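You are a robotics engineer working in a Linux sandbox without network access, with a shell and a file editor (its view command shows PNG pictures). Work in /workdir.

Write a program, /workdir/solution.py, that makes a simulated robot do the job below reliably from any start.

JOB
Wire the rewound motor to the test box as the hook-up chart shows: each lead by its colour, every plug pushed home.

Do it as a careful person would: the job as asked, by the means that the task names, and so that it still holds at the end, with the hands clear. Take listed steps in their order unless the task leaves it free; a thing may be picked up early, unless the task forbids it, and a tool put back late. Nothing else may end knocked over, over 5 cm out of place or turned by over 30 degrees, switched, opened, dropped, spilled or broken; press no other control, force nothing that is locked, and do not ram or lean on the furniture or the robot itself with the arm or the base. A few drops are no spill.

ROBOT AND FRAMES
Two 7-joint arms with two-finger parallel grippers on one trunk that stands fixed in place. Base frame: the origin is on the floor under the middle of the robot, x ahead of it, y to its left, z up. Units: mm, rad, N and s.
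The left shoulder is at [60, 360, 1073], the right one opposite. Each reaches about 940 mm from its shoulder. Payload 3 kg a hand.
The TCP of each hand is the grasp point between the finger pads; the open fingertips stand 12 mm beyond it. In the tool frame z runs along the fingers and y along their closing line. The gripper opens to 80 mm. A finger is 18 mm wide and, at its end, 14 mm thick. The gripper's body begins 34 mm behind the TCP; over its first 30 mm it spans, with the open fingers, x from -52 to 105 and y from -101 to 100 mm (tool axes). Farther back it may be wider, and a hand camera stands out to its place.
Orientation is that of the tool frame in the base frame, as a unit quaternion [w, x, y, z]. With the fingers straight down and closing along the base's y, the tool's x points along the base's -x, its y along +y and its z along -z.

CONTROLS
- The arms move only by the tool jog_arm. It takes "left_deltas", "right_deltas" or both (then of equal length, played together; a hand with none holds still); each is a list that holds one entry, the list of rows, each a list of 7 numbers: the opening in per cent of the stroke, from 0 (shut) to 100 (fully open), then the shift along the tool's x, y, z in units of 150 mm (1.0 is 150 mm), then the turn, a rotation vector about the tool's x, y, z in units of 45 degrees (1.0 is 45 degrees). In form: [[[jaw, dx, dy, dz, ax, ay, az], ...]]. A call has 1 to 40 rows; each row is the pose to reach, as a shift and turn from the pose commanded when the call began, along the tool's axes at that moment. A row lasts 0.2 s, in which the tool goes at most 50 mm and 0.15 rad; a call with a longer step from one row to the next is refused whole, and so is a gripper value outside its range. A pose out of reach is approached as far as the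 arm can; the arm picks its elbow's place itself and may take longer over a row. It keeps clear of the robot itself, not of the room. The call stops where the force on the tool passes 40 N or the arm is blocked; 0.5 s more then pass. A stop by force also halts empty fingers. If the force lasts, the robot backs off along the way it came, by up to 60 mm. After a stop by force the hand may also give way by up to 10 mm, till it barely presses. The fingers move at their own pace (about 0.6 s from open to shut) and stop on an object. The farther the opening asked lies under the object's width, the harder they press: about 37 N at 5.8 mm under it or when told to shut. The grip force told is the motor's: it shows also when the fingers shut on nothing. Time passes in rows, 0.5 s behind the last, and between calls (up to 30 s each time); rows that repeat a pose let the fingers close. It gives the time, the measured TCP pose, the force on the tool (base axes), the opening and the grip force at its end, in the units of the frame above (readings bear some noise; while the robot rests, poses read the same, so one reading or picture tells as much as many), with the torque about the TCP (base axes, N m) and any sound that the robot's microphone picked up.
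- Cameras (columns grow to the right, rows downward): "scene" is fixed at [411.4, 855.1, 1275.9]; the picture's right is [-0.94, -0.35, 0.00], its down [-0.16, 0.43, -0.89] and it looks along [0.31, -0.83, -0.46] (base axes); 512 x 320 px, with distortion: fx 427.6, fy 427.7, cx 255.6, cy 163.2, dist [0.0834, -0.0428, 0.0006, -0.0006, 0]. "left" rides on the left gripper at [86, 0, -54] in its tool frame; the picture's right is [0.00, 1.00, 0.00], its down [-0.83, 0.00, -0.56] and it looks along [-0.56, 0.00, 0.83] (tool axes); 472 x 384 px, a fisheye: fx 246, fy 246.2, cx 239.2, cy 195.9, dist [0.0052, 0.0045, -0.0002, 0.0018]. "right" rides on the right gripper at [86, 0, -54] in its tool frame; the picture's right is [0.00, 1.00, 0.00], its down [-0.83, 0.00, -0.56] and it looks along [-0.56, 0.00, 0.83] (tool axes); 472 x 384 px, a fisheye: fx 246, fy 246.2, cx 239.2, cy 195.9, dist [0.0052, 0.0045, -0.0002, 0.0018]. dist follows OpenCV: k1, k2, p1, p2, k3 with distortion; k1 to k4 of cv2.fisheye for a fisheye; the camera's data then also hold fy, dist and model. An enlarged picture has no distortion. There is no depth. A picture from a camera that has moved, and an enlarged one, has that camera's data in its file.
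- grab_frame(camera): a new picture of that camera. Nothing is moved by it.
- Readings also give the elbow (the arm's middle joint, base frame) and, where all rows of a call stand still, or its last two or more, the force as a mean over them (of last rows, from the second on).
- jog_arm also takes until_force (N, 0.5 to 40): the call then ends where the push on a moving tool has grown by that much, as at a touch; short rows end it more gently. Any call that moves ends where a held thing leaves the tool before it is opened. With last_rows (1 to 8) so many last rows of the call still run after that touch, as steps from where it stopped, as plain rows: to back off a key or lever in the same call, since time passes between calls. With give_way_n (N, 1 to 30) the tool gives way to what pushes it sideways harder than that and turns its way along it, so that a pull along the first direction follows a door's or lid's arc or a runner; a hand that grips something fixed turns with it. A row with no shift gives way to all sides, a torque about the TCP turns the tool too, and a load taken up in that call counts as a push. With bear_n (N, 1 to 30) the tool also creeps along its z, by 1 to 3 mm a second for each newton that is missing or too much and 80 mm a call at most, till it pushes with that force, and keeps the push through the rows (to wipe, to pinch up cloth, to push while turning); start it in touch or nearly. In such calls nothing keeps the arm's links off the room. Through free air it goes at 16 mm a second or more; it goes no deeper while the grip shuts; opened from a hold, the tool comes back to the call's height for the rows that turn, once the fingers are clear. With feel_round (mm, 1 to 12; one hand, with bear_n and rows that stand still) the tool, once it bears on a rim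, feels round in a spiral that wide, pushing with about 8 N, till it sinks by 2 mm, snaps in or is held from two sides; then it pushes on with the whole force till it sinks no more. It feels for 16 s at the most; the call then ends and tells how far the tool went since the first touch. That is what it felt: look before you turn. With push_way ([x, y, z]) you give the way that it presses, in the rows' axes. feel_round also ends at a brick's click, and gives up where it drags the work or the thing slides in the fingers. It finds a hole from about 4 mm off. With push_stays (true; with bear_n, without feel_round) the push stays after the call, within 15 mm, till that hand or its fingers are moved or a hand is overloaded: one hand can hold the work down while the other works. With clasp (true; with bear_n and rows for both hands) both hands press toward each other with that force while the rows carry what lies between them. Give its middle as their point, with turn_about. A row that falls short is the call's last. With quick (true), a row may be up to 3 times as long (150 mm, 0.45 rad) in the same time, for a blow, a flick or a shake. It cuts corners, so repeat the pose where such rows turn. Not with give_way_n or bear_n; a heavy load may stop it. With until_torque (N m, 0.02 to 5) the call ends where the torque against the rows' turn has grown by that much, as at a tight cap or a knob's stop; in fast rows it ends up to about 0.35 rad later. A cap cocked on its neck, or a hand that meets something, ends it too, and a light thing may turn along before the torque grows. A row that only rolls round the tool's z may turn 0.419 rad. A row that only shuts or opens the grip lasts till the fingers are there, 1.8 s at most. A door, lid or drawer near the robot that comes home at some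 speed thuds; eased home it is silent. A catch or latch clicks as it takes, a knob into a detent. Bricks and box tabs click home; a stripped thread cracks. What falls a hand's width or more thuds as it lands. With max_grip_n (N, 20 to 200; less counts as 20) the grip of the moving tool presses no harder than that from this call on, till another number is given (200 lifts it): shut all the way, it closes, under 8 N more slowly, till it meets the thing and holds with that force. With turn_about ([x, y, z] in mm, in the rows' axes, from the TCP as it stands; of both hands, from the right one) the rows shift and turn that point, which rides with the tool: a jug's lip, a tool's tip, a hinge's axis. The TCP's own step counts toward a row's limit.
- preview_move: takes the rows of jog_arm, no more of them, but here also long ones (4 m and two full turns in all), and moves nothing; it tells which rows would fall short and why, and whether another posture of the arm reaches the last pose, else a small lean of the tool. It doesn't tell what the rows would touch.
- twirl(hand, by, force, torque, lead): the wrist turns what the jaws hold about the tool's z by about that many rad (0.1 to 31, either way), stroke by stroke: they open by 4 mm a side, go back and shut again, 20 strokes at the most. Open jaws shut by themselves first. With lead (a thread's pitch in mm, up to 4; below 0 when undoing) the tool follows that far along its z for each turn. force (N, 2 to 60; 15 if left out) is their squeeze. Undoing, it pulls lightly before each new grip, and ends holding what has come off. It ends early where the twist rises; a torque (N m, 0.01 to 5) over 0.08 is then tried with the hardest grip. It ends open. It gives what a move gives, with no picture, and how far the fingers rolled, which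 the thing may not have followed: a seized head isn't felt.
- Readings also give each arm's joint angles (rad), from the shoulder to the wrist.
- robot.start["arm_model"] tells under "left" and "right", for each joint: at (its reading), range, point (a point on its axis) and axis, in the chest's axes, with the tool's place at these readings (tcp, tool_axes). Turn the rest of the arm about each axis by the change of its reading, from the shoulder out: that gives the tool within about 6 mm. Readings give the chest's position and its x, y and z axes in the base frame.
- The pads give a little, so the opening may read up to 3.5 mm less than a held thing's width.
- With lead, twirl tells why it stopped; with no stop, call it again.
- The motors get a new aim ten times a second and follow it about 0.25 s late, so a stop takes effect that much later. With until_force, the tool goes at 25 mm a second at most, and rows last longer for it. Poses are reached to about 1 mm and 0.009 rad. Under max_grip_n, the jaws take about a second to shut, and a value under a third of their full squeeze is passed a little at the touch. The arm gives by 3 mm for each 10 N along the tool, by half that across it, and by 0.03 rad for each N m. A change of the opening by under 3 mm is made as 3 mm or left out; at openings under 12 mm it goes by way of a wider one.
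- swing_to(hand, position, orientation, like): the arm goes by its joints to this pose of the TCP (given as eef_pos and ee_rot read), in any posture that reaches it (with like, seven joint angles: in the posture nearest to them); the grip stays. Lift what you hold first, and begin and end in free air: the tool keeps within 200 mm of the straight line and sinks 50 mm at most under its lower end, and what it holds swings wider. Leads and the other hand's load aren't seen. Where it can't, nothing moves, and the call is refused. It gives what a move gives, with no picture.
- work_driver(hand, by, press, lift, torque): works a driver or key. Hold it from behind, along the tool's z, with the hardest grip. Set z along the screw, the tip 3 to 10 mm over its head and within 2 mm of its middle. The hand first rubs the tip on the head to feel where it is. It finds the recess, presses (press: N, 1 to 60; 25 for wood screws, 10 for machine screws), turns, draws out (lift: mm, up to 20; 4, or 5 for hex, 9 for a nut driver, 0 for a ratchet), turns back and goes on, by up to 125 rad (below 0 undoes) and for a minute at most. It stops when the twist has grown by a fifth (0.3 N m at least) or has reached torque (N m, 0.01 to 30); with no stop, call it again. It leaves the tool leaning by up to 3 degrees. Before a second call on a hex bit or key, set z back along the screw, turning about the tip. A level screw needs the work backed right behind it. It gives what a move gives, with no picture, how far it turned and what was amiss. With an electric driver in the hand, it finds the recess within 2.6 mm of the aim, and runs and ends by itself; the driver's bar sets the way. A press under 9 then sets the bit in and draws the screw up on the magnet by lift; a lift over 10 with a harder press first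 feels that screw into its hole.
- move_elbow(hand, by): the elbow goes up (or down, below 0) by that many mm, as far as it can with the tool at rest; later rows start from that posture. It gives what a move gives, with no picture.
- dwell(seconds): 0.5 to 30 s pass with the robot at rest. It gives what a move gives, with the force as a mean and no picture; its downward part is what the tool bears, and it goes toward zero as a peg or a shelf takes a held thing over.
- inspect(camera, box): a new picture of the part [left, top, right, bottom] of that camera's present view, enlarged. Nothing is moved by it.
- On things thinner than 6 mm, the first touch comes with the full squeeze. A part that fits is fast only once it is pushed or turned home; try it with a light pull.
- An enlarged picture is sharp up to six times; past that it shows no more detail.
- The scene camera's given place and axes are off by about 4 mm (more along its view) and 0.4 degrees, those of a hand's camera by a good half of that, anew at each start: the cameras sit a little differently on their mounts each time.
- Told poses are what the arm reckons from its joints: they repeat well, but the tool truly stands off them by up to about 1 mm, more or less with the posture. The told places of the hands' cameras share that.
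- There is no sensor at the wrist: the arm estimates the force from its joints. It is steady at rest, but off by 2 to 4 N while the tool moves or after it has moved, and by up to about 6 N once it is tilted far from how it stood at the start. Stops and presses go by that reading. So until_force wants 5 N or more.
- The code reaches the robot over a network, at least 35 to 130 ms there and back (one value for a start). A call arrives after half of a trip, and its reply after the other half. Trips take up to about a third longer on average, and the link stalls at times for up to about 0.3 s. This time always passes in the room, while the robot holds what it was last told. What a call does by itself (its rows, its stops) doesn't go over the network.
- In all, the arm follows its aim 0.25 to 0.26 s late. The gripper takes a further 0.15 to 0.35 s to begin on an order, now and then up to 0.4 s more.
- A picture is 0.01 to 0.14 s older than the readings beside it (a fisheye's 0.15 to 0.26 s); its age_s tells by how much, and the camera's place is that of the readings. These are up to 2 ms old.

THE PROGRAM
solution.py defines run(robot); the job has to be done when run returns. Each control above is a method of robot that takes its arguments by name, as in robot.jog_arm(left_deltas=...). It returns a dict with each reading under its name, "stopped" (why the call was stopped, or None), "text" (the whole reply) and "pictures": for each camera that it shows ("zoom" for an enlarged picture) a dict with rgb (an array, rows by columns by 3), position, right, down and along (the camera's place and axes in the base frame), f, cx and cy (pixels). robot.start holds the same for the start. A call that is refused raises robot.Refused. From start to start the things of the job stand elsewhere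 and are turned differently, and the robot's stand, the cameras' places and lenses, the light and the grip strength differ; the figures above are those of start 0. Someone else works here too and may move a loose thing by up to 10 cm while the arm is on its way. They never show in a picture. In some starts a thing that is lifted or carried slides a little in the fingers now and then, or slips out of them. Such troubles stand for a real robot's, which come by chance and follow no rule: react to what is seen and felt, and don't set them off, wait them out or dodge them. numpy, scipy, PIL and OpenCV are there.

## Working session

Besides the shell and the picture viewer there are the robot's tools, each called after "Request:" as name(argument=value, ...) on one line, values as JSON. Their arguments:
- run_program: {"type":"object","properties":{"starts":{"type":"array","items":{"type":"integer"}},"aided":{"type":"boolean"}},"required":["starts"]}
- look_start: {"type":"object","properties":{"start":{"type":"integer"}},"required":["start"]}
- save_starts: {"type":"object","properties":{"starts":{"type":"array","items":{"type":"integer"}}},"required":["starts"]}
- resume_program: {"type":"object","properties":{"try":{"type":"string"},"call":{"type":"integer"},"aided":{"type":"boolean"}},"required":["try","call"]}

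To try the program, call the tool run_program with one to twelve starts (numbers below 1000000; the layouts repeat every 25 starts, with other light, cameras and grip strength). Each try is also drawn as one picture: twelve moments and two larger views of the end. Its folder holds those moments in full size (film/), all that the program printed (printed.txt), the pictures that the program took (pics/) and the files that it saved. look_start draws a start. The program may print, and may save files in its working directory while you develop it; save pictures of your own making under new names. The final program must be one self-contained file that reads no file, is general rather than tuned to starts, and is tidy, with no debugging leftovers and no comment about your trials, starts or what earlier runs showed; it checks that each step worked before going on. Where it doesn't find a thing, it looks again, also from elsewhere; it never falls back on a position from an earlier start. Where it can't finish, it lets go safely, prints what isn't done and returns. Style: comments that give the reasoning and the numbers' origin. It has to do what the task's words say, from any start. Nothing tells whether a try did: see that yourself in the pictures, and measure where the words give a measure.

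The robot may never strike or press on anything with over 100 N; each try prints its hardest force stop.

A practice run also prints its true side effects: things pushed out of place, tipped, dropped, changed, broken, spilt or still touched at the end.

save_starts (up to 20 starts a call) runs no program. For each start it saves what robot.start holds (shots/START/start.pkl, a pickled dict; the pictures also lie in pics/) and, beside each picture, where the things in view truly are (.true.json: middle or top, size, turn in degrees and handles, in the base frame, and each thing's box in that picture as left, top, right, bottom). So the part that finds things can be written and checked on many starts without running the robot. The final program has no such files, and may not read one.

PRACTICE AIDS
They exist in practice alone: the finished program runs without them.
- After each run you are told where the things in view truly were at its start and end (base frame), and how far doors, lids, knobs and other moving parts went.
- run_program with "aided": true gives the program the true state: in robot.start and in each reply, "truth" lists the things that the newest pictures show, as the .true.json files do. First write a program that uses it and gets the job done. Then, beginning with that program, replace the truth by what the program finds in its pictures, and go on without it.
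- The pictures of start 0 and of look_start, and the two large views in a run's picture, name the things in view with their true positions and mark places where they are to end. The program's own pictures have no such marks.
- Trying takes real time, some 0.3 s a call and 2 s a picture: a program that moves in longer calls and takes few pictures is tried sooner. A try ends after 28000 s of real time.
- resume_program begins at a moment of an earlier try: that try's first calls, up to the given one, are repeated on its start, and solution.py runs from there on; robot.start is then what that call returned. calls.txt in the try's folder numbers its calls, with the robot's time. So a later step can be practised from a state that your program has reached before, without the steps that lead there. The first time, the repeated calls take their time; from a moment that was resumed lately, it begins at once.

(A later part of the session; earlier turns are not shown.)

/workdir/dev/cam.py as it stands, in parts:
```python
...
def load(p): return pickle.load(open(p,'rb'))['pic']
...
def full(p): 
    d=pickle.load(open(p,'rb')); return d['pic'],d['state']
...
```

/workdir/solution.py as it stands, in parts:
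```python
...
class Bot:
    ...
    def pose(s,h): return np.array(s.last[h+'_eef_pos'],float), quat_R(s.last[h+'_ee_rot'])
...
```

View /workdir/dev/m1.png

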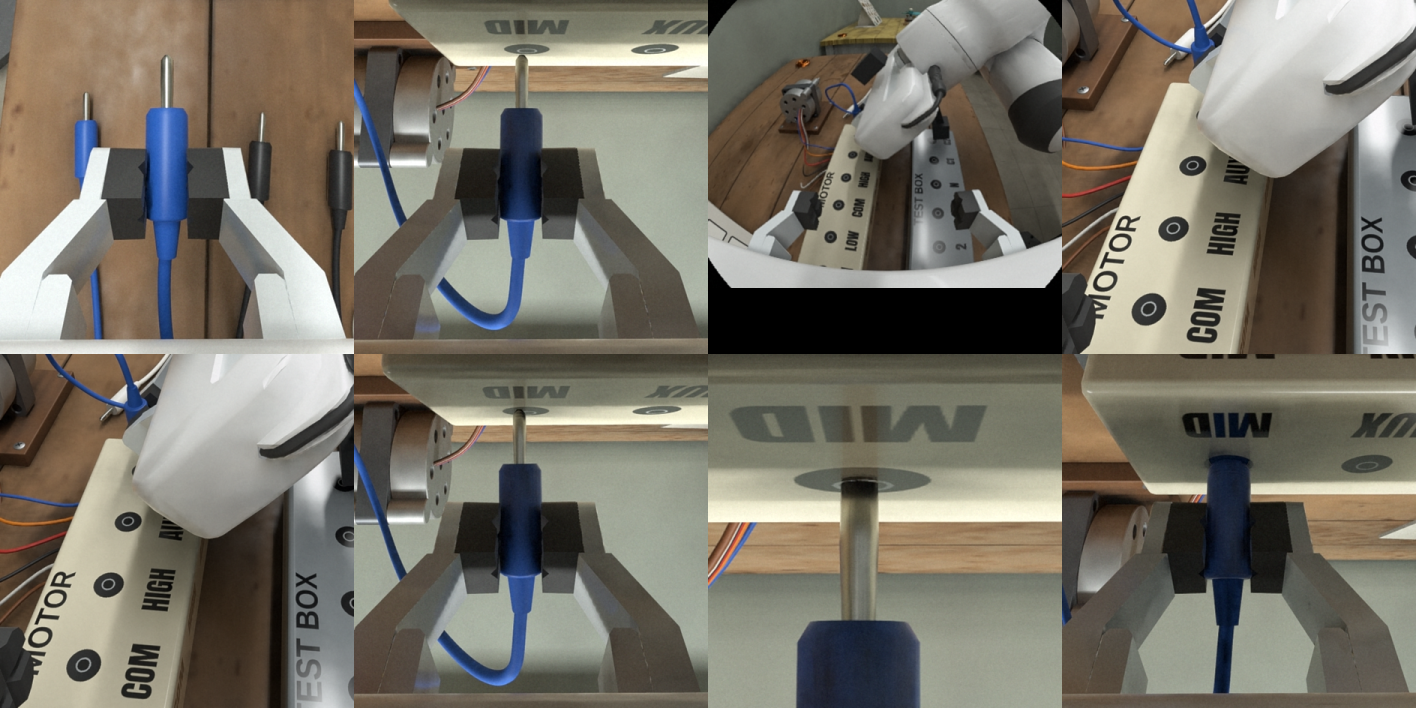

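```bash
cd /workdir; python - <<'E'
import pickle, json, glob, numpy as np
for i in range(12):
    s=pickle.load(open(f'shots/{i}/start.pkl','rb'))
    print(i,s['left_eef_pos'],s['left_ee_rot'],s['right_eef_pos'],s['right_ee_rot'],s['chest position'])
    seen={}
    for f in glob.glob(f'shots/{i}/pics/*.true.json'):
        for t in json.load(open(f))['things']:
            seen[(t['name'],tuple(t['centre']))]=t
    print('   ',[(k[0],k[1]) for k in seen if 'plug' not in k[0] and 'lead' not in k[0]], [(k[0][:2],k[1][:2]) for k in seen if k[0] in('green plug','white plug','white test lead')])
print(s.keys()); print(s['arm_model']['left']['range']); print(s['text'])
E
cat runs/012_start0/calls.txt | head -30
```

```text
0 [629.5, 289.4, 985.3] [0.0, 0.0, 1.0, 0.0] [472.9, -222.4, 994.4] [0.001, -0.001, 1.0, 0.0] [0.2, 0.0, 1073.0]
    [] [('gr', (795.0, 165.0)), ('gr', (838.0, 172.0)), ('wh', (757.0, -358.0))]
1 [567.6, 130.0, 991.5] [0.0, 0.0, 1.0, 0.0] [572.9, -265.2, 997.0] [0.0, -0.001, 1.0, 0.0] [-0.0, 0.0, 1072.9]
    [] [('gr', (813.0, 96.0)), ('gr', (854.0, 81.0)), ('wh', (814.0, -511.0))]
2 [503.4, 273.5, 1014.5] [0.0, 0.001, 1.0, 0.0] [497.1, -146.6, 1032.2] [0.0, 0.0, 1.0, -0.001] [-0.1, 0.1, 1073.0]
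    [] [('gr', (857.0, 120.0)), ('gr', (900.0, 113.0)), ('wh', (774.0, -343.0))]
3 [514.4, 277.7, 1005.5] [0.0, -0.001, 1.0, 0.0] [627.7, -196.3, 976.9] [0.0, 0.0, 1.0, 0.0] [0.2, 0.1, 1073.1]
    [] [('gr', (770.0, 247.0)), ('gr', (809.0, 238.0)), ('wh', (831.0, -344.0))]
4 [587.8, 329.0, 1021.0] [0.0, -0.001, 1.0, 0.0] [506.6, -172.4, 1020.9] [-0.001, 0.001, 1.0, 0.0] [-0.1, -0.0, 1073.1]
    [] [('gr', (812.0, 221.0)), ('gr', (855.0, 226.0)), ('wh', (812.0, -381.0))]
5 [607.0, 231.3, 980.7] [0.0, 0.0, 1.0, 0.0] [471.7, -202.7, 990.2] [0.0, 0.0, 1.0, 0.0] [0.0, -0.1, 1073.1]
    [] [('gr', (825.0, 88.0)), ('gr', (864.0, 107.0)), ('wh', (799.0, -447.0))]
6 [552.0, 269.4, 1033.3] [0.0, -0.001, 1.0, 0.0] [654.3, -242.8, 1013.5] [0.0, -0.001, 1.0, 0.0] [-0.1, -0.0, 1073.0]
    [] [('gr', (796.0, 198.0)), ('gr', (838.0, 213.0)), ('wh', (753.0, -288.0))]
7 [619.9, 297.1, 991.8] [0.0, -0.003, 1.0, -0.002] [572.3, -159.0, 1051.7] [0.001, -0.001, 1.0, 0.0] [-0.2, 0.0, 1073.0]
    [] [('gr', (848.0, 149.0)), ('gr', (891.0, 139.0)), ('wh', (794.0, -359.0))]
8 [590.8, 255.2, 1046.1] [0.001, 0.0, 1.0, 0.0] [532.4, -310.8, 1041.4] [0.0, 0.0, 1.0, 0.0] [0.1, -0.1, 1073.0]
    [] [('gr', (854.0, 137.0)), ('gr', (898.0, 142.0)), ('wh', (876.0, -460.0))]
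9 [518.6, 241.0, 1008.3] [0.0, 0.0, 1.0, 0.0] [612.4, -294.6, 1053.3] [0.0, 0.0, 1.0, 0.0] [0.1, -0.1, 1072.9]
    [] [('gr', (828.0, 107.0)), ('gr', (871.0, 118.0)), ('wh', (825.0, -411.0))]
10 [597.8, 118.2, 1017.3] [0.0, 0.0, 1.0, 0.0] [490.4, -352.3, 1056.9] [0.0, -0.001, 1.0, 0.0] [0.0, 0.1, 1072.8]
    [] [('gr', (750.0, 137.0)), ('gr', (790.0, 118.0)), ('wh', (750.0, -496.0))]
11 [502.6, 169.9, 1021.4] [0.0, 0.0, 1.0, 0.0] [510.0, -304.1, 1046.2] [0.0, 0.002, 1.0, 0.0] [0.1, -0.2, 1072.9]
    [] [('gr', (741.0, 174.0)), ('gr', (790.0, 184.0)), ('wh', (876.0, -411.0))]
dict_keys(['stopped', 'text', 'time_s', 'left_eef_pos', 'left_ee_rot', 'left_force', 'left_wrist_torque', 'left_grip_width', 'left_gripper_force', 'left_joint angles', 'left_elbow', 'right_eef_pos', 'right_ee_rot', 'right_force', 'right_wrist_torque', 'right_grip_width', 'right_gripper_force', 'right_joint angles', 'right_elbow', 'chest position', 'chest axes', 'pictures', 'arm_model'])
[[-2.86234, 2.86234], [-1.72788, 1.72788], [-2.86234, 2.86234], [0.10472, 3.03687], [-2.86234, 2.86234], [-0.57596, 3.12414], [-3.64774, 2.07694]]
time_s: 0.0
left_eef_pos: [502.6, 169.9, 1021.4]
left_ee_rot: [0.0, 0.0, 1.0, 0.0]
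left_force: [0.0, 0.0, 0.0]
left_wrist_torque: [0.0, 0.0, 0.0]
left_grip_width: 80.1
left_gripper_force: 0.0
left_joint angles: [0.309, -0.136, 0.096, 2.361, 0.016, 0.915, 0.393]
left_elbow: [93.9, 341.2, 1397.0]
right_eef_pos: [510.0, -304.1, 1046.2]
right_ee_rot: [0.0, 0.002, 1.0, 0.0]
right_force: [0.0, 0.0, 0.0]
right_wrist_torque: [0.0, 0.0, 0.0]
right_grip_width: 80.1
right_gripper_force: 0.0
right_joint angles: [0.038, -0.253, 0.08, 2.417, 0.026, 0.977, 0.106]
right_elbow: [60.0, -353.1, 1400.1]
chest position: [0.1, -0.2, 1072.9]
chest axes: [[1.0, 0.0004, 0.0], [-0.0004, 1.0, 0.0], [0.0, 0.0, 1.0]]
1 3.3 s jog_arm
2 4.9 s jog_arm
3 5.6 s jog_arm
4 7.3 s jog_arm
5 8.1 s jog_arm
6 10.4 s jog_arm
7 11.6 s jog_arm
8 11.6 s inspect
9 16.2 s jog_arm
10 17.3 s jog_arm
11 18.2 s jog_arm
12 18.2 s inspect
13 22.0 s jog_arm
14 22.1 s grab_frame
15 22.1 s inspect
16 22.9 s jog_arm
17 24.4 s jog_arm
18 25.6 s jog_arm
19 26.6 s jog_arm
20 26.6 s inspect
21 27.8 s jog_arm
22 28.9 s jog_arm
23 30.1 s jog_arm
24 30.2 s inspect
25 32.1 s jog_arm
26 32.2 s inspect
27 33.5 s jog_arm
28 34.2 s jog_arm
29 36.2 s jog_arm
30 36.2 s inspect
```

```bash
mkdir -p /workdir/dev/src && cd /workdir/dev && cat > src/a_geo.py <<'E'
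import cv2
import numpy as np
from scipy import ndimage
from scipy.spatial.transform import Rotation
import pickle, time  #DBG
np.set_printoptions(precision=2, suppress=True, linewidth=200)  #DBG

X, Y, Z = np.eye(3)


# ---------------------------------------------------------------- geometry

def norm(v):
    return np.linalg.norm(v, axis=-1)


def unit(v):
    v = np.asarray(v, float)
    return v / (norm(v)[..., None] + 1e-12)


def level(v):
    """The horizontal part of a vector."""
    return np.asarray(v, float) * (1, 1, 0)


def heading(degrees):
    a = np.radians(degrees)
    return np.stack([np.cos(a), np.sin(a), np.zeros_like(a)], -1)


def turn(axis, degrees):
    return Rotation.from_rotvec(unit(axis) * np.radians(degrees)).as_matrix()


def rotvec(R):
    return Rotation.from_matrix(R).as_rotvec()


def frame(z, x):
    """The tool frame whose fingers point along z, with the camera on the side of x."""
    z = unit(z)
    x = unit(x - z * (x @ z))
    return np.column_stack([x, np.cross(z, x), z])


class View:
    """A picture of a hand camera (fisheye) or an enlarged part of it (pinhole)."""

    def __init__(self, pic):
        self.pic = pic  #DBG
        self.rgb = np.ascontiguousarray(pic["rgb"])
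        self.eye = np.array(pic["position"], float)
        # The axes are told with few digits; the nearest true rotation is better than they are.
        u, _, vt = np.linalg.svd(np.array([pic["right"], pic["down"], pic["along"]], float))
        self.axes = u @ vt
        self.focal = np.array([pic["f"], pic.get("fy", pic["f"])])
        self.centre = np.array([pic["cx"], pic["cy"]])
        self.fisheye = pic["dist"] if pic.get("model") == "fisheye" else None

    def project(self, points):
        c = (np.asarray(points, float) - self.eye) @ self.axes.T
        if self.fisheye is None:
            scale = 1 / np.maximum(c[..., 2], 1e-3)
        else:
            r = norm(c[..., :2]) + 1e-9
            t = np.arctan2(r, c[..., 2])
            scale = t * np.polyval([*self.fisheye[::-1], 1], t * t) / r
        return c[..., :2] * scale[..., None] * self.focal + self.centre

    def ray(self, pixel):
        a = (np.asarray(pixel, float) - self.centre) / self.focal
        if self.fisheye is None:
            return unit(np.concatenate([a, np.ones_like(a[..., :1])], -1)) @ self.axes
        t = r = norm(a)[..., None] + 1e-9
        for _ in range(5):
            t = r / np.polyval([*self.fisheye[::-1], 1], t * t)
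        return np.concatenate([np.sin(t) * a / r, np.cos(t)], -1) @ self.axes

    def on_plane(self, pixel, z):
        d = self.ray(pixel)
        return self.eye + d * (z - self.eye[2]) / np.minimum(d[..., 2:], -1e-3)

    def sample(self, image, points):
        """Values of an image of this view at points in space; 0 outside it."""
        return sample(image, self.project(points))


def sample(image, pixels):
    flat = pixels.reshape(-1, 2).astype(np.float32)
    # cv2.remap takes maps of under 32768 columns, so the list is folded.
    folded = np.resize(flat, (len(flat) // 4096 + 1, min(len(flat), 4096), 2))
    out = cv2.remap(image, folded, None, cv2.INTER_LINEAR)
    return out.reshape(-1, *image.shape[2:])[:len(flat)].reshape(pixels.shape[:-1] + image.shape[2:])


def grid(x0, x1, y0, y1, z, step):
    """Points of a horizontal plane, indexed [x, y]."""
    gx, gy = np.meshgrid(np.arange(x0, x1, step), np.arange(y0, y1, step), indexing="ij")
    return np.stack([gx, gy, np.full(gx.shape, float(z))], -1)


def log(*a):  #DBG
    print(*[round(x, 2) if isinstance(x, (float, np.floating)) else x for x in a], flush=True)  #DBG
E
cat > src/b_arm.py <<'E'


# ---------------------------------------------------------------- the arms

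class Trouble(Exception):
    """A step did not work; the job looks afresh and goes on from what it sees."""


class Kinematics:
    """Forward and inverse kinematics of one arm, from the model that the robot gives."""

    def __init__(self, start, side):
        model, chest = start["arm_model"][side], np.array(start["chest position"])
        self.zero, self.limits = np.array(model["at"]), np.array(model["range"])
        self.points, self.axes = np.array(model["point"]) + chest, unit(model["axis"])
        self.tcp, self.R = np.array(model["tcp"]) + chest, np.array(model["tool_axes"]).T
        self.shoulder = self.points[1]
        self.cross = [np.cross(np.eye(3), a) for a in self.axes]

    def forward(self, q):
        """TCP, tool frame, and each joint's point and axis, for a list of postures."""
        R, t = np.tile(np.eye(3), (len(q), 1, 1)), np.zeros((len(q), 3))
        points, axes = [], []
        for i, K in enumerate(self.cross):
            points.append(R @ self.points[i] + t)
            axes.append(R @ self.axes[i])
            a = (q[:, i] - self.zero[i])[:, None, None]
            R = R @ (np.eye(3) + np.sin(a) * K + (1 - np.cos(a)) * (K @ K))
            t = points[-1] - R @ self.points[i]
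        return R @ self.tcp + t, R @ self.R, np.stack(points, 1), np.stack(axes, 1)

    def inverse(self, p, R, seeds, rounds=50):
        """Damped least squares from each seed; gives the postures and which of them get there."""
        q = np.array(seeds, float)
        for _ in range(rounds):
            at, Rt, points, axes = self.forward(q)
            miss = np.hstack([(p - at) / 300, rotvec(R @ Rt.transpose(0, 2, 1))])
            Jt = np.concatenate([np.cross(axes, at[:, None] - points) / 300, axes], 2)
            step = (Jt @ np.linalg.solve(Jt.transpose(0, 2, 1) @ Jt + 2e-3 * np.eye(6), miss[..., None]))[..., 0]
            step *= np.minimum(1, 0.4 / (np.abs(step).max(1, keepdims=True) + 1e-9))
            q = np.clip(q + step, self.limits[:, 0] + 0.06, self.limits[:, 1] - 0.06)
        return q, norm(miss) < 1e-3


class Hand:
    """One arm with its gripper and camera."""

    def __init__(self, robot, side):
        self.robot, self.side = robot, side
        self.sign = 1 if side == "left" else -1
        self.kin = Kinematics(robot.start, side)
        self.read(robot.start)
        # Rows count from the commanded pose. The measured one scatters round it by 0.5 mm,
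        # too much for a pin's hole, so the commanded pose is kept here.
        self.aim, self.aim_R, self.jaw = self.p, self.R, min(self.width, 80.0)
        self.shots = 0  #DBG

    def read(self, reply):
        w, x, y, z = reply[self.side + "_ee_rot"]
        self.p, self.R = np.array(reply[self.side + "_eef_pos"]), Rotation.from_quat([x, y, z, w]).as_matrix()
        self.q = np.array(reply[self.side + "_joint angles"])
        self.force = np.array(reply[self.side + "_force"])
        self.width = reply[self.side + "_grip_width"]
        self.stopped, self.text = reply["stopped"], reply["text"]
        self.time = reply["time_s"]  #DBG
        if self.stopped:  #DBG
            log("   stopped", self.side, self.p, self.stopped, self.force)  #DBG

    def rows(self, poses, jaw=None, pressing=False, **options):
        """One jog_arm call through poses (TCP, frame) given in the base frame."""
        if jaw is not None:
            self.jaw = jaw
        rows = [[self.jaw / 0.8, *(self.aim_R.T @ (p - self.aim) / 150), *(rotvec(self.aim_R.T @ R) / (np.pi / 4))]
                for p, R in poses]
        self.read(self.robot.jog_arm(**{self.side + "_deltas": [np.array(rows).tolist()]}, **options))
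        self.aim, self.aim_R = poses[-1]
        astray = norm(self.p - self.aim) > 1.5 or norm(rotvec(self.R.T @ self.aim_R)) > 0.015
        if self.stopped or (astray and not pressing):
            self.aim, self.aim_R = self.p, self.R

    def line(self, p=None, R=None, step=30.0, hold=0, **options):
        """A straight move in rows of `step` mm and 0.12 rad at most; tells if it ran to its end."""
        p = self.aim if p is None else np.asarray(p, float)
        R = self.aim_R if R is None else R
        p0, R0, w = self.aim, self.aim_R, rotvec(self.aim_R.T @ R)
        n = int(max(1, np.ceil(norm(p - p0) / step), np.ceil(norm(w) / 0.12)))
        poses = [(p0 + (p - p0) * s, R0 @ Rotation.from_rotvec(w * s).as_matrix()) for s in np.arange(1, n + 1) / n]
        poses += poses[-1:] * hold
        for i in range(0, len(poses), 40):
            self.rows(poses[i:i + 40], **options)
            if self.stopped:
                return False
        return True

    def grip(self, jaw):
        """Opens or shuts the fingers to `jaw` mm; the call lasts till they are there."""
        self.line(jaw=jaw, hold=2, pressing=True)

    def swing(self, p, R, q):
        x, y, z, w = Rotation.from_matrix(R).as_quat().tolist()
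        try:
            self.read(self.robot.swing_to(hand=self.side, position=p.tolist(), orientation=[w, x, y, z], like=q.tolist()))
        except self.robot.Refused as refusal:
            raise Trouble(f"the {self.side} arm cannot swing there: {refusal}")
        self.aim, self.aim_R = self.p, self.R
        if self.stopped or norm(self.p - p) > 10:
            raise Trouble(f"the {self.side} arm was stopped on its way")

    def look(self):
        reply = self.robot.grab_frame(camera=self.side)
        return self.keep(View(reply["pictures"][self.side]))

    def keep(self, view):
        view.p, view.R, view.width = self.p, self.R, self.width
        Hand.count = getattr(Hand, "count", 0) + 1  #DBG
        view.name = f"v{Hand.count:03d}"  #DBG
        pickle.dump(dict(pic=view.pic, p=self.p, R=self.R, width=self.width, side=self.side), open(view.name + ".pkl", "wb"))  #DBG
        return view

    def zoom(self, points, margin=0):
        """An enlarged picture of the smallest square that holds the points."""
        lens = self.robot.start["pictures"][self.side] if False else LENS
        eye, axes = self.p + self.R @ CAMERA, CAMERA_AXES @ self.R.T
        c = (np.reshape(points, (-1, 3)) - eye) @ axes.T
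        uv = unit(c[:, :2]) * np.arctan2(norm(c[:, :2]), c[:, 2])[:, None] * LENS[0] + LENS[1:]
        half = np.clip((uv.max(0) - uv.min(0)).max() / 2 + margin, 39, 190)
        middle = np.clip((uv.max(0) + uv.min(0)) / 2, half, np.array([472, 384]) - half)
        box = [int(v) for v in (*(middle - half), *(middle + half))]
        return self.keep(View(self.robot.inspect(camera=self.side, box=box)["pictures"]["zoom"]))


CAMERA = np.array([86.0, 0, -54])
CAMERA_AXES = np.array([[0, 1, 0], [-0.83, 0, -0.56], [-0.56, 0, 0.83]])
LENS = (246.0, 239.0, 195.0)
E
cat > build.py <<'E'
import sys, glob, re
final = '--final' in sys.argv
parts = [a for a in sys.argv[1:] if not a.startswith('--')]
files = sorted(glob.glob('/workdir/dev/src/[a-y]_*.py')) + ['/workdir/dev/' + (parts[0] if parts else 'src/z_run.py')]
text = ''.join(open(f).read() for f in files)
open('/workdir/dev/lib.py', 'w').write(text)
if final:
    text = ''.join(l for l in text.splitlines(True) if not l.rstrip().endswith('#DBG'))
    text = re.sub(r'\n{4,}', '\n\n\n', text)
open('/workdir/solution.py', 'w').write(text)
compile(text, 'solution.py', 'exec')
print(len(text.splitlines()), 'lines')
E
cat > e1.py <<'E'


def run(robot):
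    L, R = Hand(robot, 'left'), Hand(robot, 'right')
    D = frame(-Z, -X)
    L.line([620, 330, 1000], D, step=45)
    R.line([680, -60, 1000], D, step=45, hold=1)
    R.look(); R.zoom([[600, 150, 760], [600, -250, 760], [800, -50, 760]])
    R.line([720, -380, 1000], D, step=45, hold=1)
    R.look(); R.zoom([[550, -250, 720], [550, -550, 720], [900, -400, 720]])
    L.line([720, 220, 1000], D, step=45, hold=1)
    L.look(); L.zoom([[550, 70, 720], [550, 370, 720], [900, 220, 720]])
E
python build.py e1.py; python - <<'E'
import pickle
for i in range(6):
    s=pickle.load(open(f'/workdir/shots/{i}/start.pkl','rb'))
    print([{k:v for k,v in s['pictures'][c].items() if k in('f','cx','cy')} for c in('left','right')])
E
```

```text
250 lines
[{'f': 246.0, 'cx': 239.2, 'cy': 195.9}, {'f': 246.0, 'cx': 239.2, 'cy': 195.9}]
[{'f': 246.0, 'cx': 239.2, 'cy': 195.9}, {'f': 246.0, 'cx': 239.2, 'cy': 195.9}]
[{'f': 246.0, 'cx': 239.2, 'cy': 195.9}, {'f': 246.0, 'cx': 239.2, 'cy': 195.9}]
[{'f': 246.0, 'cx': 239.2, 'cy': 195.9}, {'f': 246.0, 'cx': 239.2, 'cy': 195.9}]
[{'f': 246.0, 'cx': 239.2, 'cy': 195.9}, {'f': 246.0, 'cx': 239.2, 'cy': 195.9}]
[{'f': 246.0, 'cx': 239.2, 'cy': 195.9}, {'f': 246.0, 'cx': 239.2, 'cy': 195.9}]
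```

Request:
run_program(starts=[25,26,27,28,29,30,31,32,33,34,35,36])

```text
start 25: the program ran to its end; ended at 8 s after 10 calls; force stops 0; side effects: none; picture: runs/013_start25/film.png
truly, at the start (base frame, mm): red test lead middle [614.0, 246.0, 722.0]; red plug middle [560.0, 155.0, 726.0], turned -13.0 degrees; red plug middle [602.0, 141.0, 726.0], turned 148.0 degrees; blue test lead middle [604.0, -403.0, 723.0]; blue plug middle [575.0, -302.0, 726.0], turned 173.0 degrees; blue plug middle [619.0, -299.0, 726.0], turned 116.0 degrees; yellow test lead middle [691.0, 325.0, 722.0]; yellow plug middle [654.0, 226.0, 726.0], turned -4.0 degrees; yellow plug middle [698.0, 219.0, 726.0], turned 164.0 degrees; black test lead middle [679.0, -415.0, 723.0]; black plug middle [665.0, -311.0, 726.0], turned 165.0 degrees; black plug middle [709.0, -314.0, 726.0], turned 5.0 degrees; green test lead middle [799.0, 270.0, 722.0]; green plug middle [794.0, 165.0, 726.0], turned 15.0 degrees; green plug middle [838.0, 172.0, 726.0], turned -176.0 degrees; white test lead middle [757.0, -357.0, 723.0]
truly, at the end (base frame, mm): red test lead middle [614.0, 246.0, 722.0]; red plug middle [560.0, 155.0, 726.0], turned -13.0 degrees; red plug middle [602.0, 141.0, 726.0], turned 148.0 degrees; blue test lead middle [604.0, -403.0, 723.0]; blue plug middle [575.0, -302.0, 726.0], turned 173.0 degrees; blue plug middle [619.0, -299.0, 726.0], turned 116.0 degrees; yellow test lead middle [691.0, 325.0, 722.0]; yellow plug middle [654.0, 226.0, 726.0], turned -4.0 degrees; yellow plug middle [698.0, 219.0, 726.0], turned 164.0 degrees; black test lead middle [679.0, -415.0, 723.0]; black plug middle [665.0, -311.0, 726.0], turned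 165.0 degrees; black plug middle [709.0, -314.0, 726.0], turned 5.0 degrees; green test lead middle [799.0, 270.0, 722.0]; green plug middle [794.0, 165.0, 726.0], turned 15.0 degrees; green plug middle [838.0, 172.0, 726.0], turned -176.0 degrees; white test lead middle [757.0, -357.0, 723.0]

start 26: the program ran to its end; ended at 8 s after 10 calls; force stops 0; side effects: none; picture: runs/013_start26/film.png
truly, at the start (base frame, mm): red test lead middle [592.0, 137.0, 722.0]; red plug middle [612.0, 34.0, 726.0], turned -164.0 degrees; red plug middle [653.0, 51.0, 726.0], turned -170.0 degrees; blue test lead middle [664.0, -481.0, 723.0]; blue plug middle [631.0, -381.0, 726.0], turned 176.0 degrees; blue plug middle [675.0, -376.0, 726.0], turned 118.0 degrees; yellow test lead middle [758.0, 171.0, 722.0]; yellow plug middle [713.0, 76.0, 726.0], turned -9.0 degrees; yellow plug middle [756.0, 66.0, 726.0], turned 159.0 degrees; black test lead middle [749.0, -466.0, 723.0]; black plug middle [737.0, -362.0, 726.0], turned 164.0 degrees; black plug middle [780.0, -366.0, 726.0], turned 4.0 degrees; green test lead middle [869.0, 185.0, 722.0]; green plug middle [813.0, 96.0, 726.0], turned -14.0 degrees; green plug middle [854.0, 81.0, 726.0], turned 154.0 degrees; white test lead middle [814.0, -512.0, 723.0]
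truly, at the end (base frame, mm): red test lead middle [592.0, 137.0, 722.0]; red plug middle [612.0, 34.0, 726.0], turned -164.0 degrees; red plug middle [653.0, 51.0, 726.0], turned -170.0 degrees; blue test lead middle [664.0, -481.0, 723.0]; blue plug middle [631.0, -381.0, 726.0], turned 176.0 degrees; blue plug middle [675.0, -376.0, 726.0], turned 118.0 degrees; yellow test lead middle [758.0, 171.0, 722.0]; yellow plug middle [713.0, 76.0, 726.0], turned -9.0 degrees; yellow plug middle [756.0, 66.0, 726.0], turned 159.0 degrees; black test lead middle [749.0, -466.0, 723.0]; black plug middle [737.0, -362.0, 726.0], turned 164.0 degrees; black plug middle [780.0, -366.0, 726.0], turned 4.0 degrees; green test lead middle [869.0, 185.0, 722.0]; green plug middle [813.0, 96.0, 726.0], turned -14.0 degrees; green plug middle [854.0, 81.0, 726.0], turned 154.0 degrees; white test lead middle [814.0, -512.0, 723.0]

start 27: the program ran to its end; ended at 8 s after 10 calls; force stops 0; side effects: none; picture: runs/013_start27/film.png
truly, at the start (base frame, mm): red test lead middle [636.0, 353.0, 723.0]; red plug middle [562.0, 285.0, 726.0], turned -30.0 degrees; red plug middle [599.0, 247.0, 726.0], turned -31.0 degrees; blue test lead middle [582.0, -267.0, 723.0]; blue plug middle [547.0, -167.0, 726.0], turned 177.0 degrees; blue plug middle [591.0, -162.0, 726.0], turned 119.0 degrees; yellow test lead middle [663.0, 367.0, 723.0]; yellow plug middle [651.0, 261.0, 726.0], turned -145.0 degrees; yellow plug middle [695.0, 268.0, 726.0], turned 123.0 degrees; black test lead middle [673.0, -356.0, 723.0]; black plug middle [671.0, -251.0, 726.0], turned 159.0 degrees; black plug middle [714.0, -259.0, 726.0], turned -2.0 degrees; green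 test lead middle [895.0, 218.0, 722.0]; green plug middle [857.0, 120.0, 726.0], turned -3.0 degrees; green plug middle [900.0, 113.0, 726.0], turned 165.0 degrees; white test lead middle [774.0, -342.0, 723.0]
truly, at the end (base frame, mm): red test lead middle [636.0, 353.0, 723.0]; red plug middle [562.0, 285.0, 726.0], turned -30.0 degrees; red plug middle [599.0, 247.0, 726.0], turned -31.0 degrees; blue test lead middle [582.0, -267.0, 723.0]; blue plug middle [547.0, -167.0, 726.0], turned 177.0 degrees; blue plug middle [591.0, -162.0, 726.0], turned 119.0 degrees; yellow test lead middle [663.0, 367.0, 723.0]; yellow plug middle [651.0, 261.0, 726.0], turned -145.0 degrees; yellow plug middle [695.0, 268.0, 726.0], turned 123.0 degrees; black test lead middle [673.0, -356.0, 723.0]; black plug middle [671.0, -251.0, 726.0], turned 159.0 degrees; black plug middle [714.0, -259.0, 726.0], turned -2.0 degrees; green test lead middle [895.0, 218.0, 722.0]; green plug middle [857.0, 120.0, 726.0], turned -3.0 degrees; green plug middle [900.0, 113.0, 726.0], turned 165.0 degrees; white test lead middle [774.0, -342.0, 723.0]

start 28: the program ran to its end; ended at 9 s after 10 calls; force stops 0; side effects: none; picture: runs/013_start28/film.png
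truly, at the start (base frame, mm): red test lead middle [635.0, 335.0, 722.0]; red plug middle [575.0, 248.0, 726.0], turned -17.0 degrees; red plug middle [616.0, 231.0, 726.0], turned 145.0 degrees; blue test lead middle [616.0, -315.0, 723.0]; blue plug middle [591.0, -212.0, 726.0], turned 171.0 degrees; blue plug middle [635.0, -211.0, 726.0], turned 114.0 degrees; yellow test lead middle [729.0, 335.0, 724.0]; yellow plug middle [682.0, 239.0, 726.0], turned 164.0 degrees; yellow plug middle [725.0, 232.0, 726.0], turned 164.0 degrees; black test lead middle [715.0, -303.0, 723.0]; black plug middle [679.0, -204.0, 726.0], turned 178.0 degrees; black plug middle [722.0, -197.0, 726.0], turned 17.0 degrees; green test lead middle [795.0, 345.0, 724.0]; green plug middle [770.0, 247.0, 726.0], turned -2.0 degrees; green plug middle [809.0, 238.0, 726.0], turned -4.0 degrees; white test lead middle [831.0, -344.0, 723.0]
truly, at the end (base frame, mm): red test lead middle [635.0, 335.0, 722.0]; red plug middle [575.0, 248.0, 726.0], turned -17.0 degrees; red plug middle [616.0, 231.0, 726.0], turned 145.0 degrees; blue test lead middle [616.0, -315.0, 723.0]; blue plug middle [591.0, -212.0, 726.0], turned 171.0 degrees; blue plug middle [635.0, -211.0, 726.0], turned 114.0 degrees; yellow test lead middle [729.0, 335.0, 724.0]; yellow plug middle [682.0, 239.0, 726.0], turned 164.0 degrees; yellow plug middle [725.0, 232.0, 726.0], turned 164.0 degrees; black test lead middle [715.0, -303.0, 723.0]; black plug middle [679.0, -204.0, 726.0], turned 178.0 degrees; black plug middle [722.0, -197.0, 726.0], turned 17.0 degrees; green test lead middle [795.0, 345.0, 724.0]; green plug middle [770.0, 247.0, 726.0], turned -2.0 degrees; green plug middle [809.0, 238.0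, 726.0], turned -4.0 degrees; white test lead middle [831.0, -344.0, 723.0]

start 29: the program ran to its end; ended at 8 s after 10 calls; force stops 0; side effects: none; picture: runs/013_start29/film.png
truly, at the start (base frame, mm): red test lead middle [677.0, 349.0, 724.0]; red plug middle [608.0, 272.0, 726.0], turned 154.0 degrees; red plug middle [646.0, 247.0, 726.0], turned 147.0 degrees; blue test lead middle [595.0, -289.0, 722.0]; blue plug middle [611.0, -185.0, 726.0], turned -21.0 degrees; blue plug middle [652.0, -201.0, 726.0], turned 103.0 degrees; yellow test lead middle [703.0, 346.0, 724.0]; yellow plug middle [719.0, 244.0, 726.0], turned 17.0 degrees; yellow plug middle [759.0, 255.0, 726.0], turned 23.0 degrees; black test lead middle [740.0, -337.0, 723.0]; black plug middle [703.0, -238.0, 726.0], turned 179.0 degrees; black plug middle [746.0, -232.0, 726.0], turned 17.0 degrees; green test lead middle [822.0, 326.0, 722.0]; green plug middle [812.0, 221.0, 726.0], turned 12.0 degrees; green plug middle [855.0, 226.0, 726.0], turned -180.0 degrees; white test lead middle [812.0, -381.0, 723.0]
truly, at the end (base frame, mm): red test lead middle [677.0, 349.0, 724.0]; red plug middle [608.0, 272.0, 726.0], turned 154.0 degrees; red plug middle [646.0, 247.0, 726.0], turned 147.0 degrees; blue test lead middle [595.0, -289.0, 722.0]; blue plug middle [611.0, -185.0, 726.0], turned -21.0 degrees; blue plug middle [652.0, -201.0, 726.0], turned 103.0 degrees; yellow test lead middle [703.0, 346.0, 724.0]; yellow plug middle [719.0, 244.0, 726.0], turned 17.0 degrees; yellow plug middle [759.0, 255.0, 726.0], turned 23.0 degrees; black test lead middle [740.0, -337.0, 723.0]; black plug middle [703.0, -238.0, 726.0], turned 179.0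 degrees; black plug middle [746.0, -232.0, 726.0], turned 17.0 degrees; green test lead middle [822.0, 326.0, 722.0]; green plug middle [812.0, 221.0, 726.0], turned 12.0 degrees; green plug middle [855.0, 226.0, 726.0], turned -180.0 degrees; white test lead middle [812.0, -381.0, 723.0]

start 30: the program ran to its end; ended at 8 s after 10 calls; force stops 0; side effects: none; picture: runs/013_start30/film.png
truly, at the start (base frame, mm): red test lead middle [608.0, 188.0, 722.0]; red plug middle [563.0, 93.0, 726.0], turned -7.0 degrees; red plug middle [606.0, 83.0, 726.0], turned 155.0 degrees; blue test lead middle [563.0, -463.0, 723.0]; blue plug middle [575.0, -359.0, 726.0], turned 150.0 degrees; blue plug middle [617.0, -373.0, 726.0], turned 93.0 degrees; yellow test lead middle [727.0, 227.0, 722.0]; yellow plug middle [678.0, 133.0, 726.0], turned -11.0 degrees; yellow plug middle [720.0, 122.0, 726.0], turned 160.0 degrees; black test lead middle [710.0, -428.0, 723.0]; black plug middle [669.0, -331.0, 726.0], turned -179.0 degrees; black plug middle [712.0, -323.0, 726.0], turned 20.0 degrees; green test lead middle [801.0, 191.0, 722.0]; green plug middle [825.0, 87.0, 726.0], turned 36.0 degrees; green plug middle [864.0, 107.0, 726.0], turned -164.0 degrees; white test lead middle [799.0, -447.0, 723.0]
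truly, at the end (base frame, mm): red test lead middle [608.0, 188.0, 722.0]; red plug middle [563.0, 93.0, 726.0], turned -7.0 degrees; red plug middle [606.0, 83.0, 726.0], turned 155.0 degrees; blue test lead middle [563.0, -463.0, 723.0]; blue plug middle [575.0, -359.0, 726.0], turned 150.0 degrees; blue plug middle [617.0, -373.0, 726.0], turned 93.0 degrees; yellow test lead middle [727.0, 227.0, 722.0]; yellow plug middle [678.0, 133.0, 726.0], turned -11.0 degrees; yellow plug middle [720.0, 122.0, 726.0], turned 160.0 degrees; black test lead middle [710.0, -428.0, 723.0]; black plug middle [669.0, -331.0, 726.0], turned -179.0 degrees; black plug middle [712.0, -323.0, 726.0], turned 20.0 degrees; green test lead middle [801.0, 191.0, 722.0]; green plug middle [825.0, 87.0, 726.0], turned 36.0 degrees; green plug middle [864.0, 107.0, 726.0], turned -164.0 degrees; white test lead middle [799.0, -447.0, 723.0]

start 31: the program ran to its end; ended at 8 s after 10 calls; force stops 0; side effects: none; picture: runs/013_start31/film.png
truly, at the start (base frame, mm): red test lead middle [610.0, 346.0, 723.0]; red plug middle [557.0, 252.0, 726.0], turned 164.0 degrees; red plug middle [600.0, 245.0, 726.0], turned 160.0 degrees; blue test lead middle [555.0, -312.0, 723.0]; blue plug middle [584.0, -211.0, 726.0], turned 138.0 degrees; blue plug middle [623.0, -232.0, 726.0], turned 90.0 degrees; yellow test lead middle [672.0, 328.0, 724.0]; yellow plug middle [682.0, 222.0, 726.0], turned 16.0 degrees; yellow plug middle [725.0, 237.0, 726.0], turned 18.0 degrees; black test lead middle [685.0, -331.0, 724.0]; black plug middle [679.0, -217.0, 726.0], turned -2.0 degrees; black plug middle [725.0, -243.0, 726.0], turned -21.0 degrees; green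 test lead middle [782.0, 302.0, 722.0]; green plug middle [796.0, 198.0, 726.0], turned 26.0 degrees; green plug middle [838.0, 213.0, 726.0], turned -166.0 degrees; white test lead middle [753.0, -288.0, 723.0]
truly, at the end (base frame, mm): red test lead middle [610.0, 346.0, 723.0]; red plug middle [557.0, 252.0, 726.0], turned 164.0 degrees; red plug middle [600.0, 245.0, 726.0], turned 160.0 degrees; blue test lead middle [555.0, -312.0, 723.0]; blue plug middle [584.0, -211.0, 726.0], turned 138.0 degrees; blue plug middle [623.0, -232.0, 726.0], turned 90.0 degrees; yellow test lead middle [672.0, 328.0, 724.0]; yellow plug middle [682.0, 222.0, 726.0], turned 16.0 degrees; yellow plug middle [725.0, 237.0, 726.0], turned 18.0 degrees; black test lead middle [685.0, -331.0, 724.0]; black plug middle [679.0, -217.0, 726.0], turned -2.0 degrees; black plug middle [725.0, -243.0, 726.0], turned -21.0 degrees; green test lead middle [782.0, 302.0, 722.0]; green plug middle [796.0, 198.0, 726.0], turned 26.0 degrees; green plug middle [838.0, 213.0, 726.0], turned -166.0 degrees; white test lead middle [753.0, -288.0, 723.0]

start 32: the program ran to its end; ended at 8 s after 10 calls; force stops 0; side effects: none; picture: runs/013_start32/film.png
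truly, at the start (base frame, mm): red test lead middle [536.0, 359.0, 722.0]; red plug middle [571.0, 260.0, 726.0], turned -149.0 degrees; red plug middle [608.0, 282.0, 726.0], turned -150.0 degrees; blue test lead middle [574.0, -314.0, 723.0]; blue plug middle [545.0, -213.0, 726.0], turned 173.0 degrees; blue plug middle [589.0, -210.0, 726.0], turned 116.0 degrees; yellow test lead middle [742.0, 278.0, 722.0]; yellow plug middle [676.0, 197.0, 726.0], turned -23.0 degrees; yellow plug middle [715.0, 177.0, 726.0], turned 145.0 degrees; black test lead middle [675.0, -349.0, 723.0]; black plug middle [650.0, -246.0, 726.0], turned 172.0 degrees; black plug middle [694.0, -245.0, 726.0], turned 10.0 degrees; green test lead middle [892.0, 244.0, 722.0]; green plug middle [848.0, 148.0, 726.0], turned -7.0 degrees; green plug middle [891.0, 139.0, 726.0], turned 161.0 degrees; white test lead middle [794.0, -360.0, 723.0]
truly, at the end (base frame, mm): red test lead middle [536.0, 359.0, 722.0]; red plug middle [571.0, 260.0, 726.0], turned -149.0 degrees; red plug middle [608.0, 282.0, 726.0], turned -150.0 degrees; blue test lead middle [574.0, -314.0, 723.0]; blue plug middle [545.0, -213.0, 726.0], turned 173.0 degrees; blue plug middle [589.0, -210.0, 726.0], turned 116.0 degrees; yellow test lead middle [742.0, 278.0, 722.0]; yellow plug middle [676.0, 197.0, 726.0], turned -23.0 degrees; yellow plug middle [715.0, 177.0, 726.0], turned 145.0 degrees; black test lead middle [675.0, -349.0, 723.0]; black plug middle [650.0, -246.0, 726.0], turned 172.0 degrees; black plug middle [694.0, -245.0, 726.0], turned 10.0 degrees; green test lead middle [892.0, 244.0, 722.0]; green plug middle [848.0, 148.0, 726.0], turned -7.0 degrees; green plug middle [891.0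, 139.0, 726.0], turned 161.0 degrees; white test lead middle [794.0, -360.0, 723.0]

start 33: the program ran to its end; ended at 8 s after 10 calls; force stops 0; side effects: none; picture: runs/013_start33/film.png
truly, at the start (base frame, mm): red test lead middle [606.0, 185.0, 722.0]; red plug middle [607.0, 80.0, 726.0], turned 18.0 degrees; red plug middle [650.0, 89.0, 726.0], turned 180.0 degrees; blue test lead middle [632.0, -420.0, 723.0]; blue plug middle [635.0, -315.0, 726.0], turned 156.0 degrees; blue plug middle [677.0, -325.0, 726.0], turned 100.0 degrees; yellow test lead middle [782.0, 229.0, 724.0]; yellow plug middle [709.0, 153.0, 726.0], turned 147.0 degrees; yellow plug middle [746.0, 130.0, 726.0], turned 148.0 degrees; black test lead middle [716.0, -442.0, 723.0]; black plug middle [728.0, -338.0, 726.0], turned 151.0 degrees; black plug middle [769.0, -352.0, 726.0], turned -9.0 degrees; green test lead middle [858.0, 241.0, 724.0]; green plug middle [854.0, 137.0, 726.0], turned 10.0 degrees; green plug middle [898.0, 143.0, 726.0], turned 10.0 degrees; white test lead middle [876.0, -459.0, 723.0]
truly, at the end (base frame, mm): red test lead middle [606.0, 185.0, 722.0]; red plug middle [607.0, 80.0, 726.0], turned 18.0 degrees; red plug middle [650.0, 89.0, 726.0], turned 180.0 degrees; blue test lead middle [632.0, -420.0, 723.0]; blue plug middle [635.0, -315.0, 726.0], turned 156.0 degrees; blue plug middle [677.0, -325.0, 726.0], turned 100.0 degrees; yellow test lead middle [782.0, 229.0, 724.0]; yellow plug middle [709.0, 153.0, 726.0], turned 147.0 degrees; yellow plug middle [746.0, 130.0, 726.0], turned 148.0 degrees; black test lead middle [716.0, -442.0, 723.0]; black plug middle [728.0, -338.0, 726.0], turned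 151.0 degrees; black plug middle [769.0, -352.0, 726.0], turned -9.0 degrees; green test lead middle [858.0, 241.0, 724.0]; green plug middle [854.0, 137.0, 726.0], turned 10.0 degrees; green plug middle [898.0, 143.0, 726.0], turned 10.0 degrees; white test lead middle [876.0, -459.0, 723.0]

start 34: the program ran to its end; ended at 10 s after 10 calls; force stops 0; side effects: none; picture: runs/013_start34/film.png
truly, at the start (base frame, mm): red test lead middle [693.0, 185.0, 722.0]; red plug middle [622.0, 106.0, 726.0], turned 2.0 degrees; red plug middle [661.0, 85.0, 726.0], turned 123.0 degrees; blue test lead middle [666.0, -407.0, 723.0]; blue plug middle [617.0, -314.0, 726.0], turned -175.0 degrees; blue plug middle [659.0, -302.0, 726.0], turned 127.0 degrees; yellow test lead middle [759.0, 246.0, 724.0]; yellow plug middle [732.0, 144.0, 726.0], turned -15.0 degrees; yellow plug middle [775.0, 141.0, 726.0], turned 1.0 degrees; black test lead middle [749.0, -403.0, 723.0]; black plug middle [734.0, -299.0, 726.0], turned 165.0 degrees; black plug middle [778.0, -302.0, 726.0], turned 5.0 degrees; green test lead middle [827.0, 213.0, 722.0]; green plug middle [828.0, 107.0, 726.0], turned 20.0 degrees; green plug middle [871.0, 118.0, 726.0], turned -178.0 degrees; white test lead middle [824.0, -411.0, 723.0]
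truly, at the end (base frame, mm): red test lead middle [693.0, 185.0, 722.0]; red plug middle [622.0, 106.0, 726.0], turned 2.0 degrees; red plug middle [661.0, 85.0, 726.0], turned 123.0 degrees; blue test lead middle [666.0, -407.0, 723.0]; blue plug middle [617.0, -314.0, 726.0], turned -175.0 degrees; blue plug middle [659.0, -302.0, 726.0], turned 127.0 degrees; yellow test lead middle [759.0, 246.0, 724.0]; yellow plug middle [732.0, 144.0, 726.0], turned -15.0 degrees; yellow plug middle [775.0, 141.0, 726.0], turned 1.0 degrees; black test lead middle [749.0, -403.0, 723.0]; black plug middle [734.0, -299.0, 726.0], turned 165.0 degrees; black plug middle [778.0, -302.0, 726.0], turned 5.0 degrees; green test lead middle [827.0, 213.0, 722.0]; green plug middle [828.0, 107.0, 726.0], turned 20.0 degrees; green plug middle [871.0, 118.0, 726.0], turned -178.0 degrees; white test lead middle [824.0, -411.0, 723.0]

start 35: the program ran to its end; ended at 8 s after 10 calls; force stops 0; side effects: none; picture: runs/013_start35/film.png
truly, at the start (base frame, mm): red test lead middle [536.0, 134.0, 722.0]; red plug middle [572.0, 35.0, 726.0], turned -149.0 degrees; red plug middle [609.0, 58.0, 726.0], turned -149.0 degrees; blue test lead middle [599.0, -460.0, 723.0]; blue plug middle [562.0, -361.0, 726.0], turned 173.0 degrees; blue plug middle [605.0, -356.0, 726.0], turned 176.0 degrees; yellow test lead middle [744.0, 129.0, 722.0]; yellow plug middle [674.0, 51.0, 726.0], turned -24.0 degrees; yellow plug middle [712.0, 29.0, 726.0], turned 136.0 degrees; black test lead middle [650.0, -487.0, 724.0]; black plug middle [651.0, -382.0, 726.0], turned 170.0 degrees; black plug middle [694.0, -390.0, 726.0], turned 166.0 degrees; green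 test lead middle [816.0, 220.0, 723.0]; green plug middle [750.0, 137.0, 726.0], turned -159.0 degrees; green plug middle [790.0, 118.0, 726.0], turned 125.0 degrees; white test lead middle [750.0, -496.0, 723.0]
truly, at the end (base frame, mm): red test lead middle [536.0, 134.0, 722.0]; red plug middle [572.0, 35.0, 726.0], turned -149.0 degrees; red plug middle [609.0, 58.0, 726.0], turned -149.0 degrees; blue test lead middle [599.0, -460.0, 723.0]; blue plug middle [562.0, -361.0, 726.0], turned 173.0 degrees; blue plug middle [605.0, -356.0, 726.0], turned 176.0 degrees; yellow test lead middle [744.0, 129.0, 722.0]; yellow plug middle [674.0, 51.0, 726.0], turned -24.0 degrees; yellow plug middle [712.0, 29.0, 726.0], turned 136.0 degrees; black test lead middle [650.0, -487.0, 724.0]; black plug middle [651.0, -382.0, 726.0], turned 170.0 degrees; black plug middle [694.0, -390.0, 726.0], turned 166.0 degrees; green test lead middle [816.0, 220.0, 723.0]; green plug middle [750.0, 137.0, 726.0], turned -159.0 degrees; green plug middle [790.0, 118.0, 726.0], turned 125.0 degrees; white test lead middle [750.0, -496.0, 723.0]

start 36: the program ran to its end; ended at 7 s after 10 calls; force stops 0; side effects: none; picture: runs/013_start36/film.png
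truly, at the start (base frame, mm): red test lead middle [658.0, 232.0, 723.0]; red plug middle [616.0, 132.0, 726.0], turned -8.0 degrees; red plug middle [658.0, 131.0, 726.0], turned 145.0 degrees; blue test lead middle [608.0, -467.0, 723.0]; blue plug middle [616.0, -362.0, 726.0], turned 152.0 degrees; blue plug middle [658.0, -375.0, 726.0], turned 96.0 degrees; yellow test lead middle [735.0, 208.0, 722.0]; yellow plug middle [709.0, 106.0, 726.0], turned 4.0 degrees; yellow plug middle [753.0, 104.0, 726.0], turned 168.0 degrees; black test lead middle [731.0, -425.0, 723.0]; black plug middle [719.0, -321.0, 726.0], turned 164.0 degrees; black plug middle [763.0, -325.0, 726.0], turned 3.0 degrees; green test lead middle [752.0, 281.0, 724.0]; green plug middle [741.0, 174.0, 726.0], turned 2.0 degrees; green plug middle [790.0, 183.0, 726.0], turned 10.0 degrees; white test lead middle [875.0, -412.0, 723.0]
truly, at the end (base frame, mm): red test lead middle [658.0, 232.0, 723.0]; red plug middle [616.0, 132.0, 726.0], turned -8.0 degrees; red plug middle [658.0, 131.0, 726.0], turned 145.0 degrees; blue test lead middle [608.0, -467.0, 723.0]; blue plug middle [616.0, -362.0, 726.0], turned 152.0 degrees; blue plug middle [658.0, -375.0, 726.0], turned 96.0 degrees; yellow test lead middle [735.0, 208.0, 722.0]; yellow plug middle [709.0, 106.0, 726.0], turned 4.0 degrees; yellow plug middle [753.0, 104.0, 726.0], turned 168.0 degrees; black test lead middle [731.0, -425.0, 723.0]; black plug middle [719.0, -321.0, 726.0], turned 164.0 degrees; black plug middle [763.0, -325.0, 726.0], turned 3.0 degrees; green test lead middle [752.0, 281.0, 724.0]; green plug middle [741.0, 174.0, 726.0], turned 2.0 degrees; green plug middle [790.0, 183.0, 726.0],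 turned 10.0 degrees; white test lead middle [875.0, -412.0, 723.0]
```

```bash
cd /workdir/dev && cat > dv.py <<'E'
from lib import *
import glob
def rd(run):
    return sorted(glob.glob(f'/workdir/runs/{run}*'))
def V(d,n):
    if not d.startswith('/'): d=rd(d)[0]
    o=pickle.load(open(f'{d}/v{n:03d}.pkl','rb')); v=View(o['pic']); v.p,v.R,v.width,v.side=o['p'],o['R'],o['width'],o['side']; v.name=f'v{n:03d}'; return v
def top(im): return np.ascontiguousarray(im[::-1,::-1])
def sheet(ims,cols,scale=1,path='/workdir/dev/m1.png'):
    ims=[np.clip(i*255,0,255).astype(np.uint8) if i.dtype!=np.uint8 else i for i in ims]
    ims=[np.dstack([i]*3) if i.ndim==2 else i for i in ims]
    ims=[cv2.resize(i,None,fx=scale,fy=scale,interpolation=cv2.INTER_AREA) for i in ims]
    h=max(i.shape[0] for i in ims)+2; w=max(i.shape[1] for i in ims)+2; rows=(len(ims)+cols-1)//cols
    out=np.zeros((rows*h,cols*w,3),np.uint8)
    for k,i in enumerate(ims): out[k//cols*h:k//cols*h+i.shape[0],k%cols*w:k%cols*w+i.shape[1]]=i
    cv2.imwrite(path,out[...,::-1])
E
python - <<'E'
from dv import *
ims=[]
for d in rd('013'):
    parts=[V(d,n).sample(V(d,n).rgb,grid(430,1080,y0,y1,720,2)) for n,y0,y1 in((3,-720,-240),(1,-240,100),(5,100,600))]
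    ims.append(top(np.hstack(parts)))
sheet(ims,3,0.8)
E
```

```text
(no output)
```

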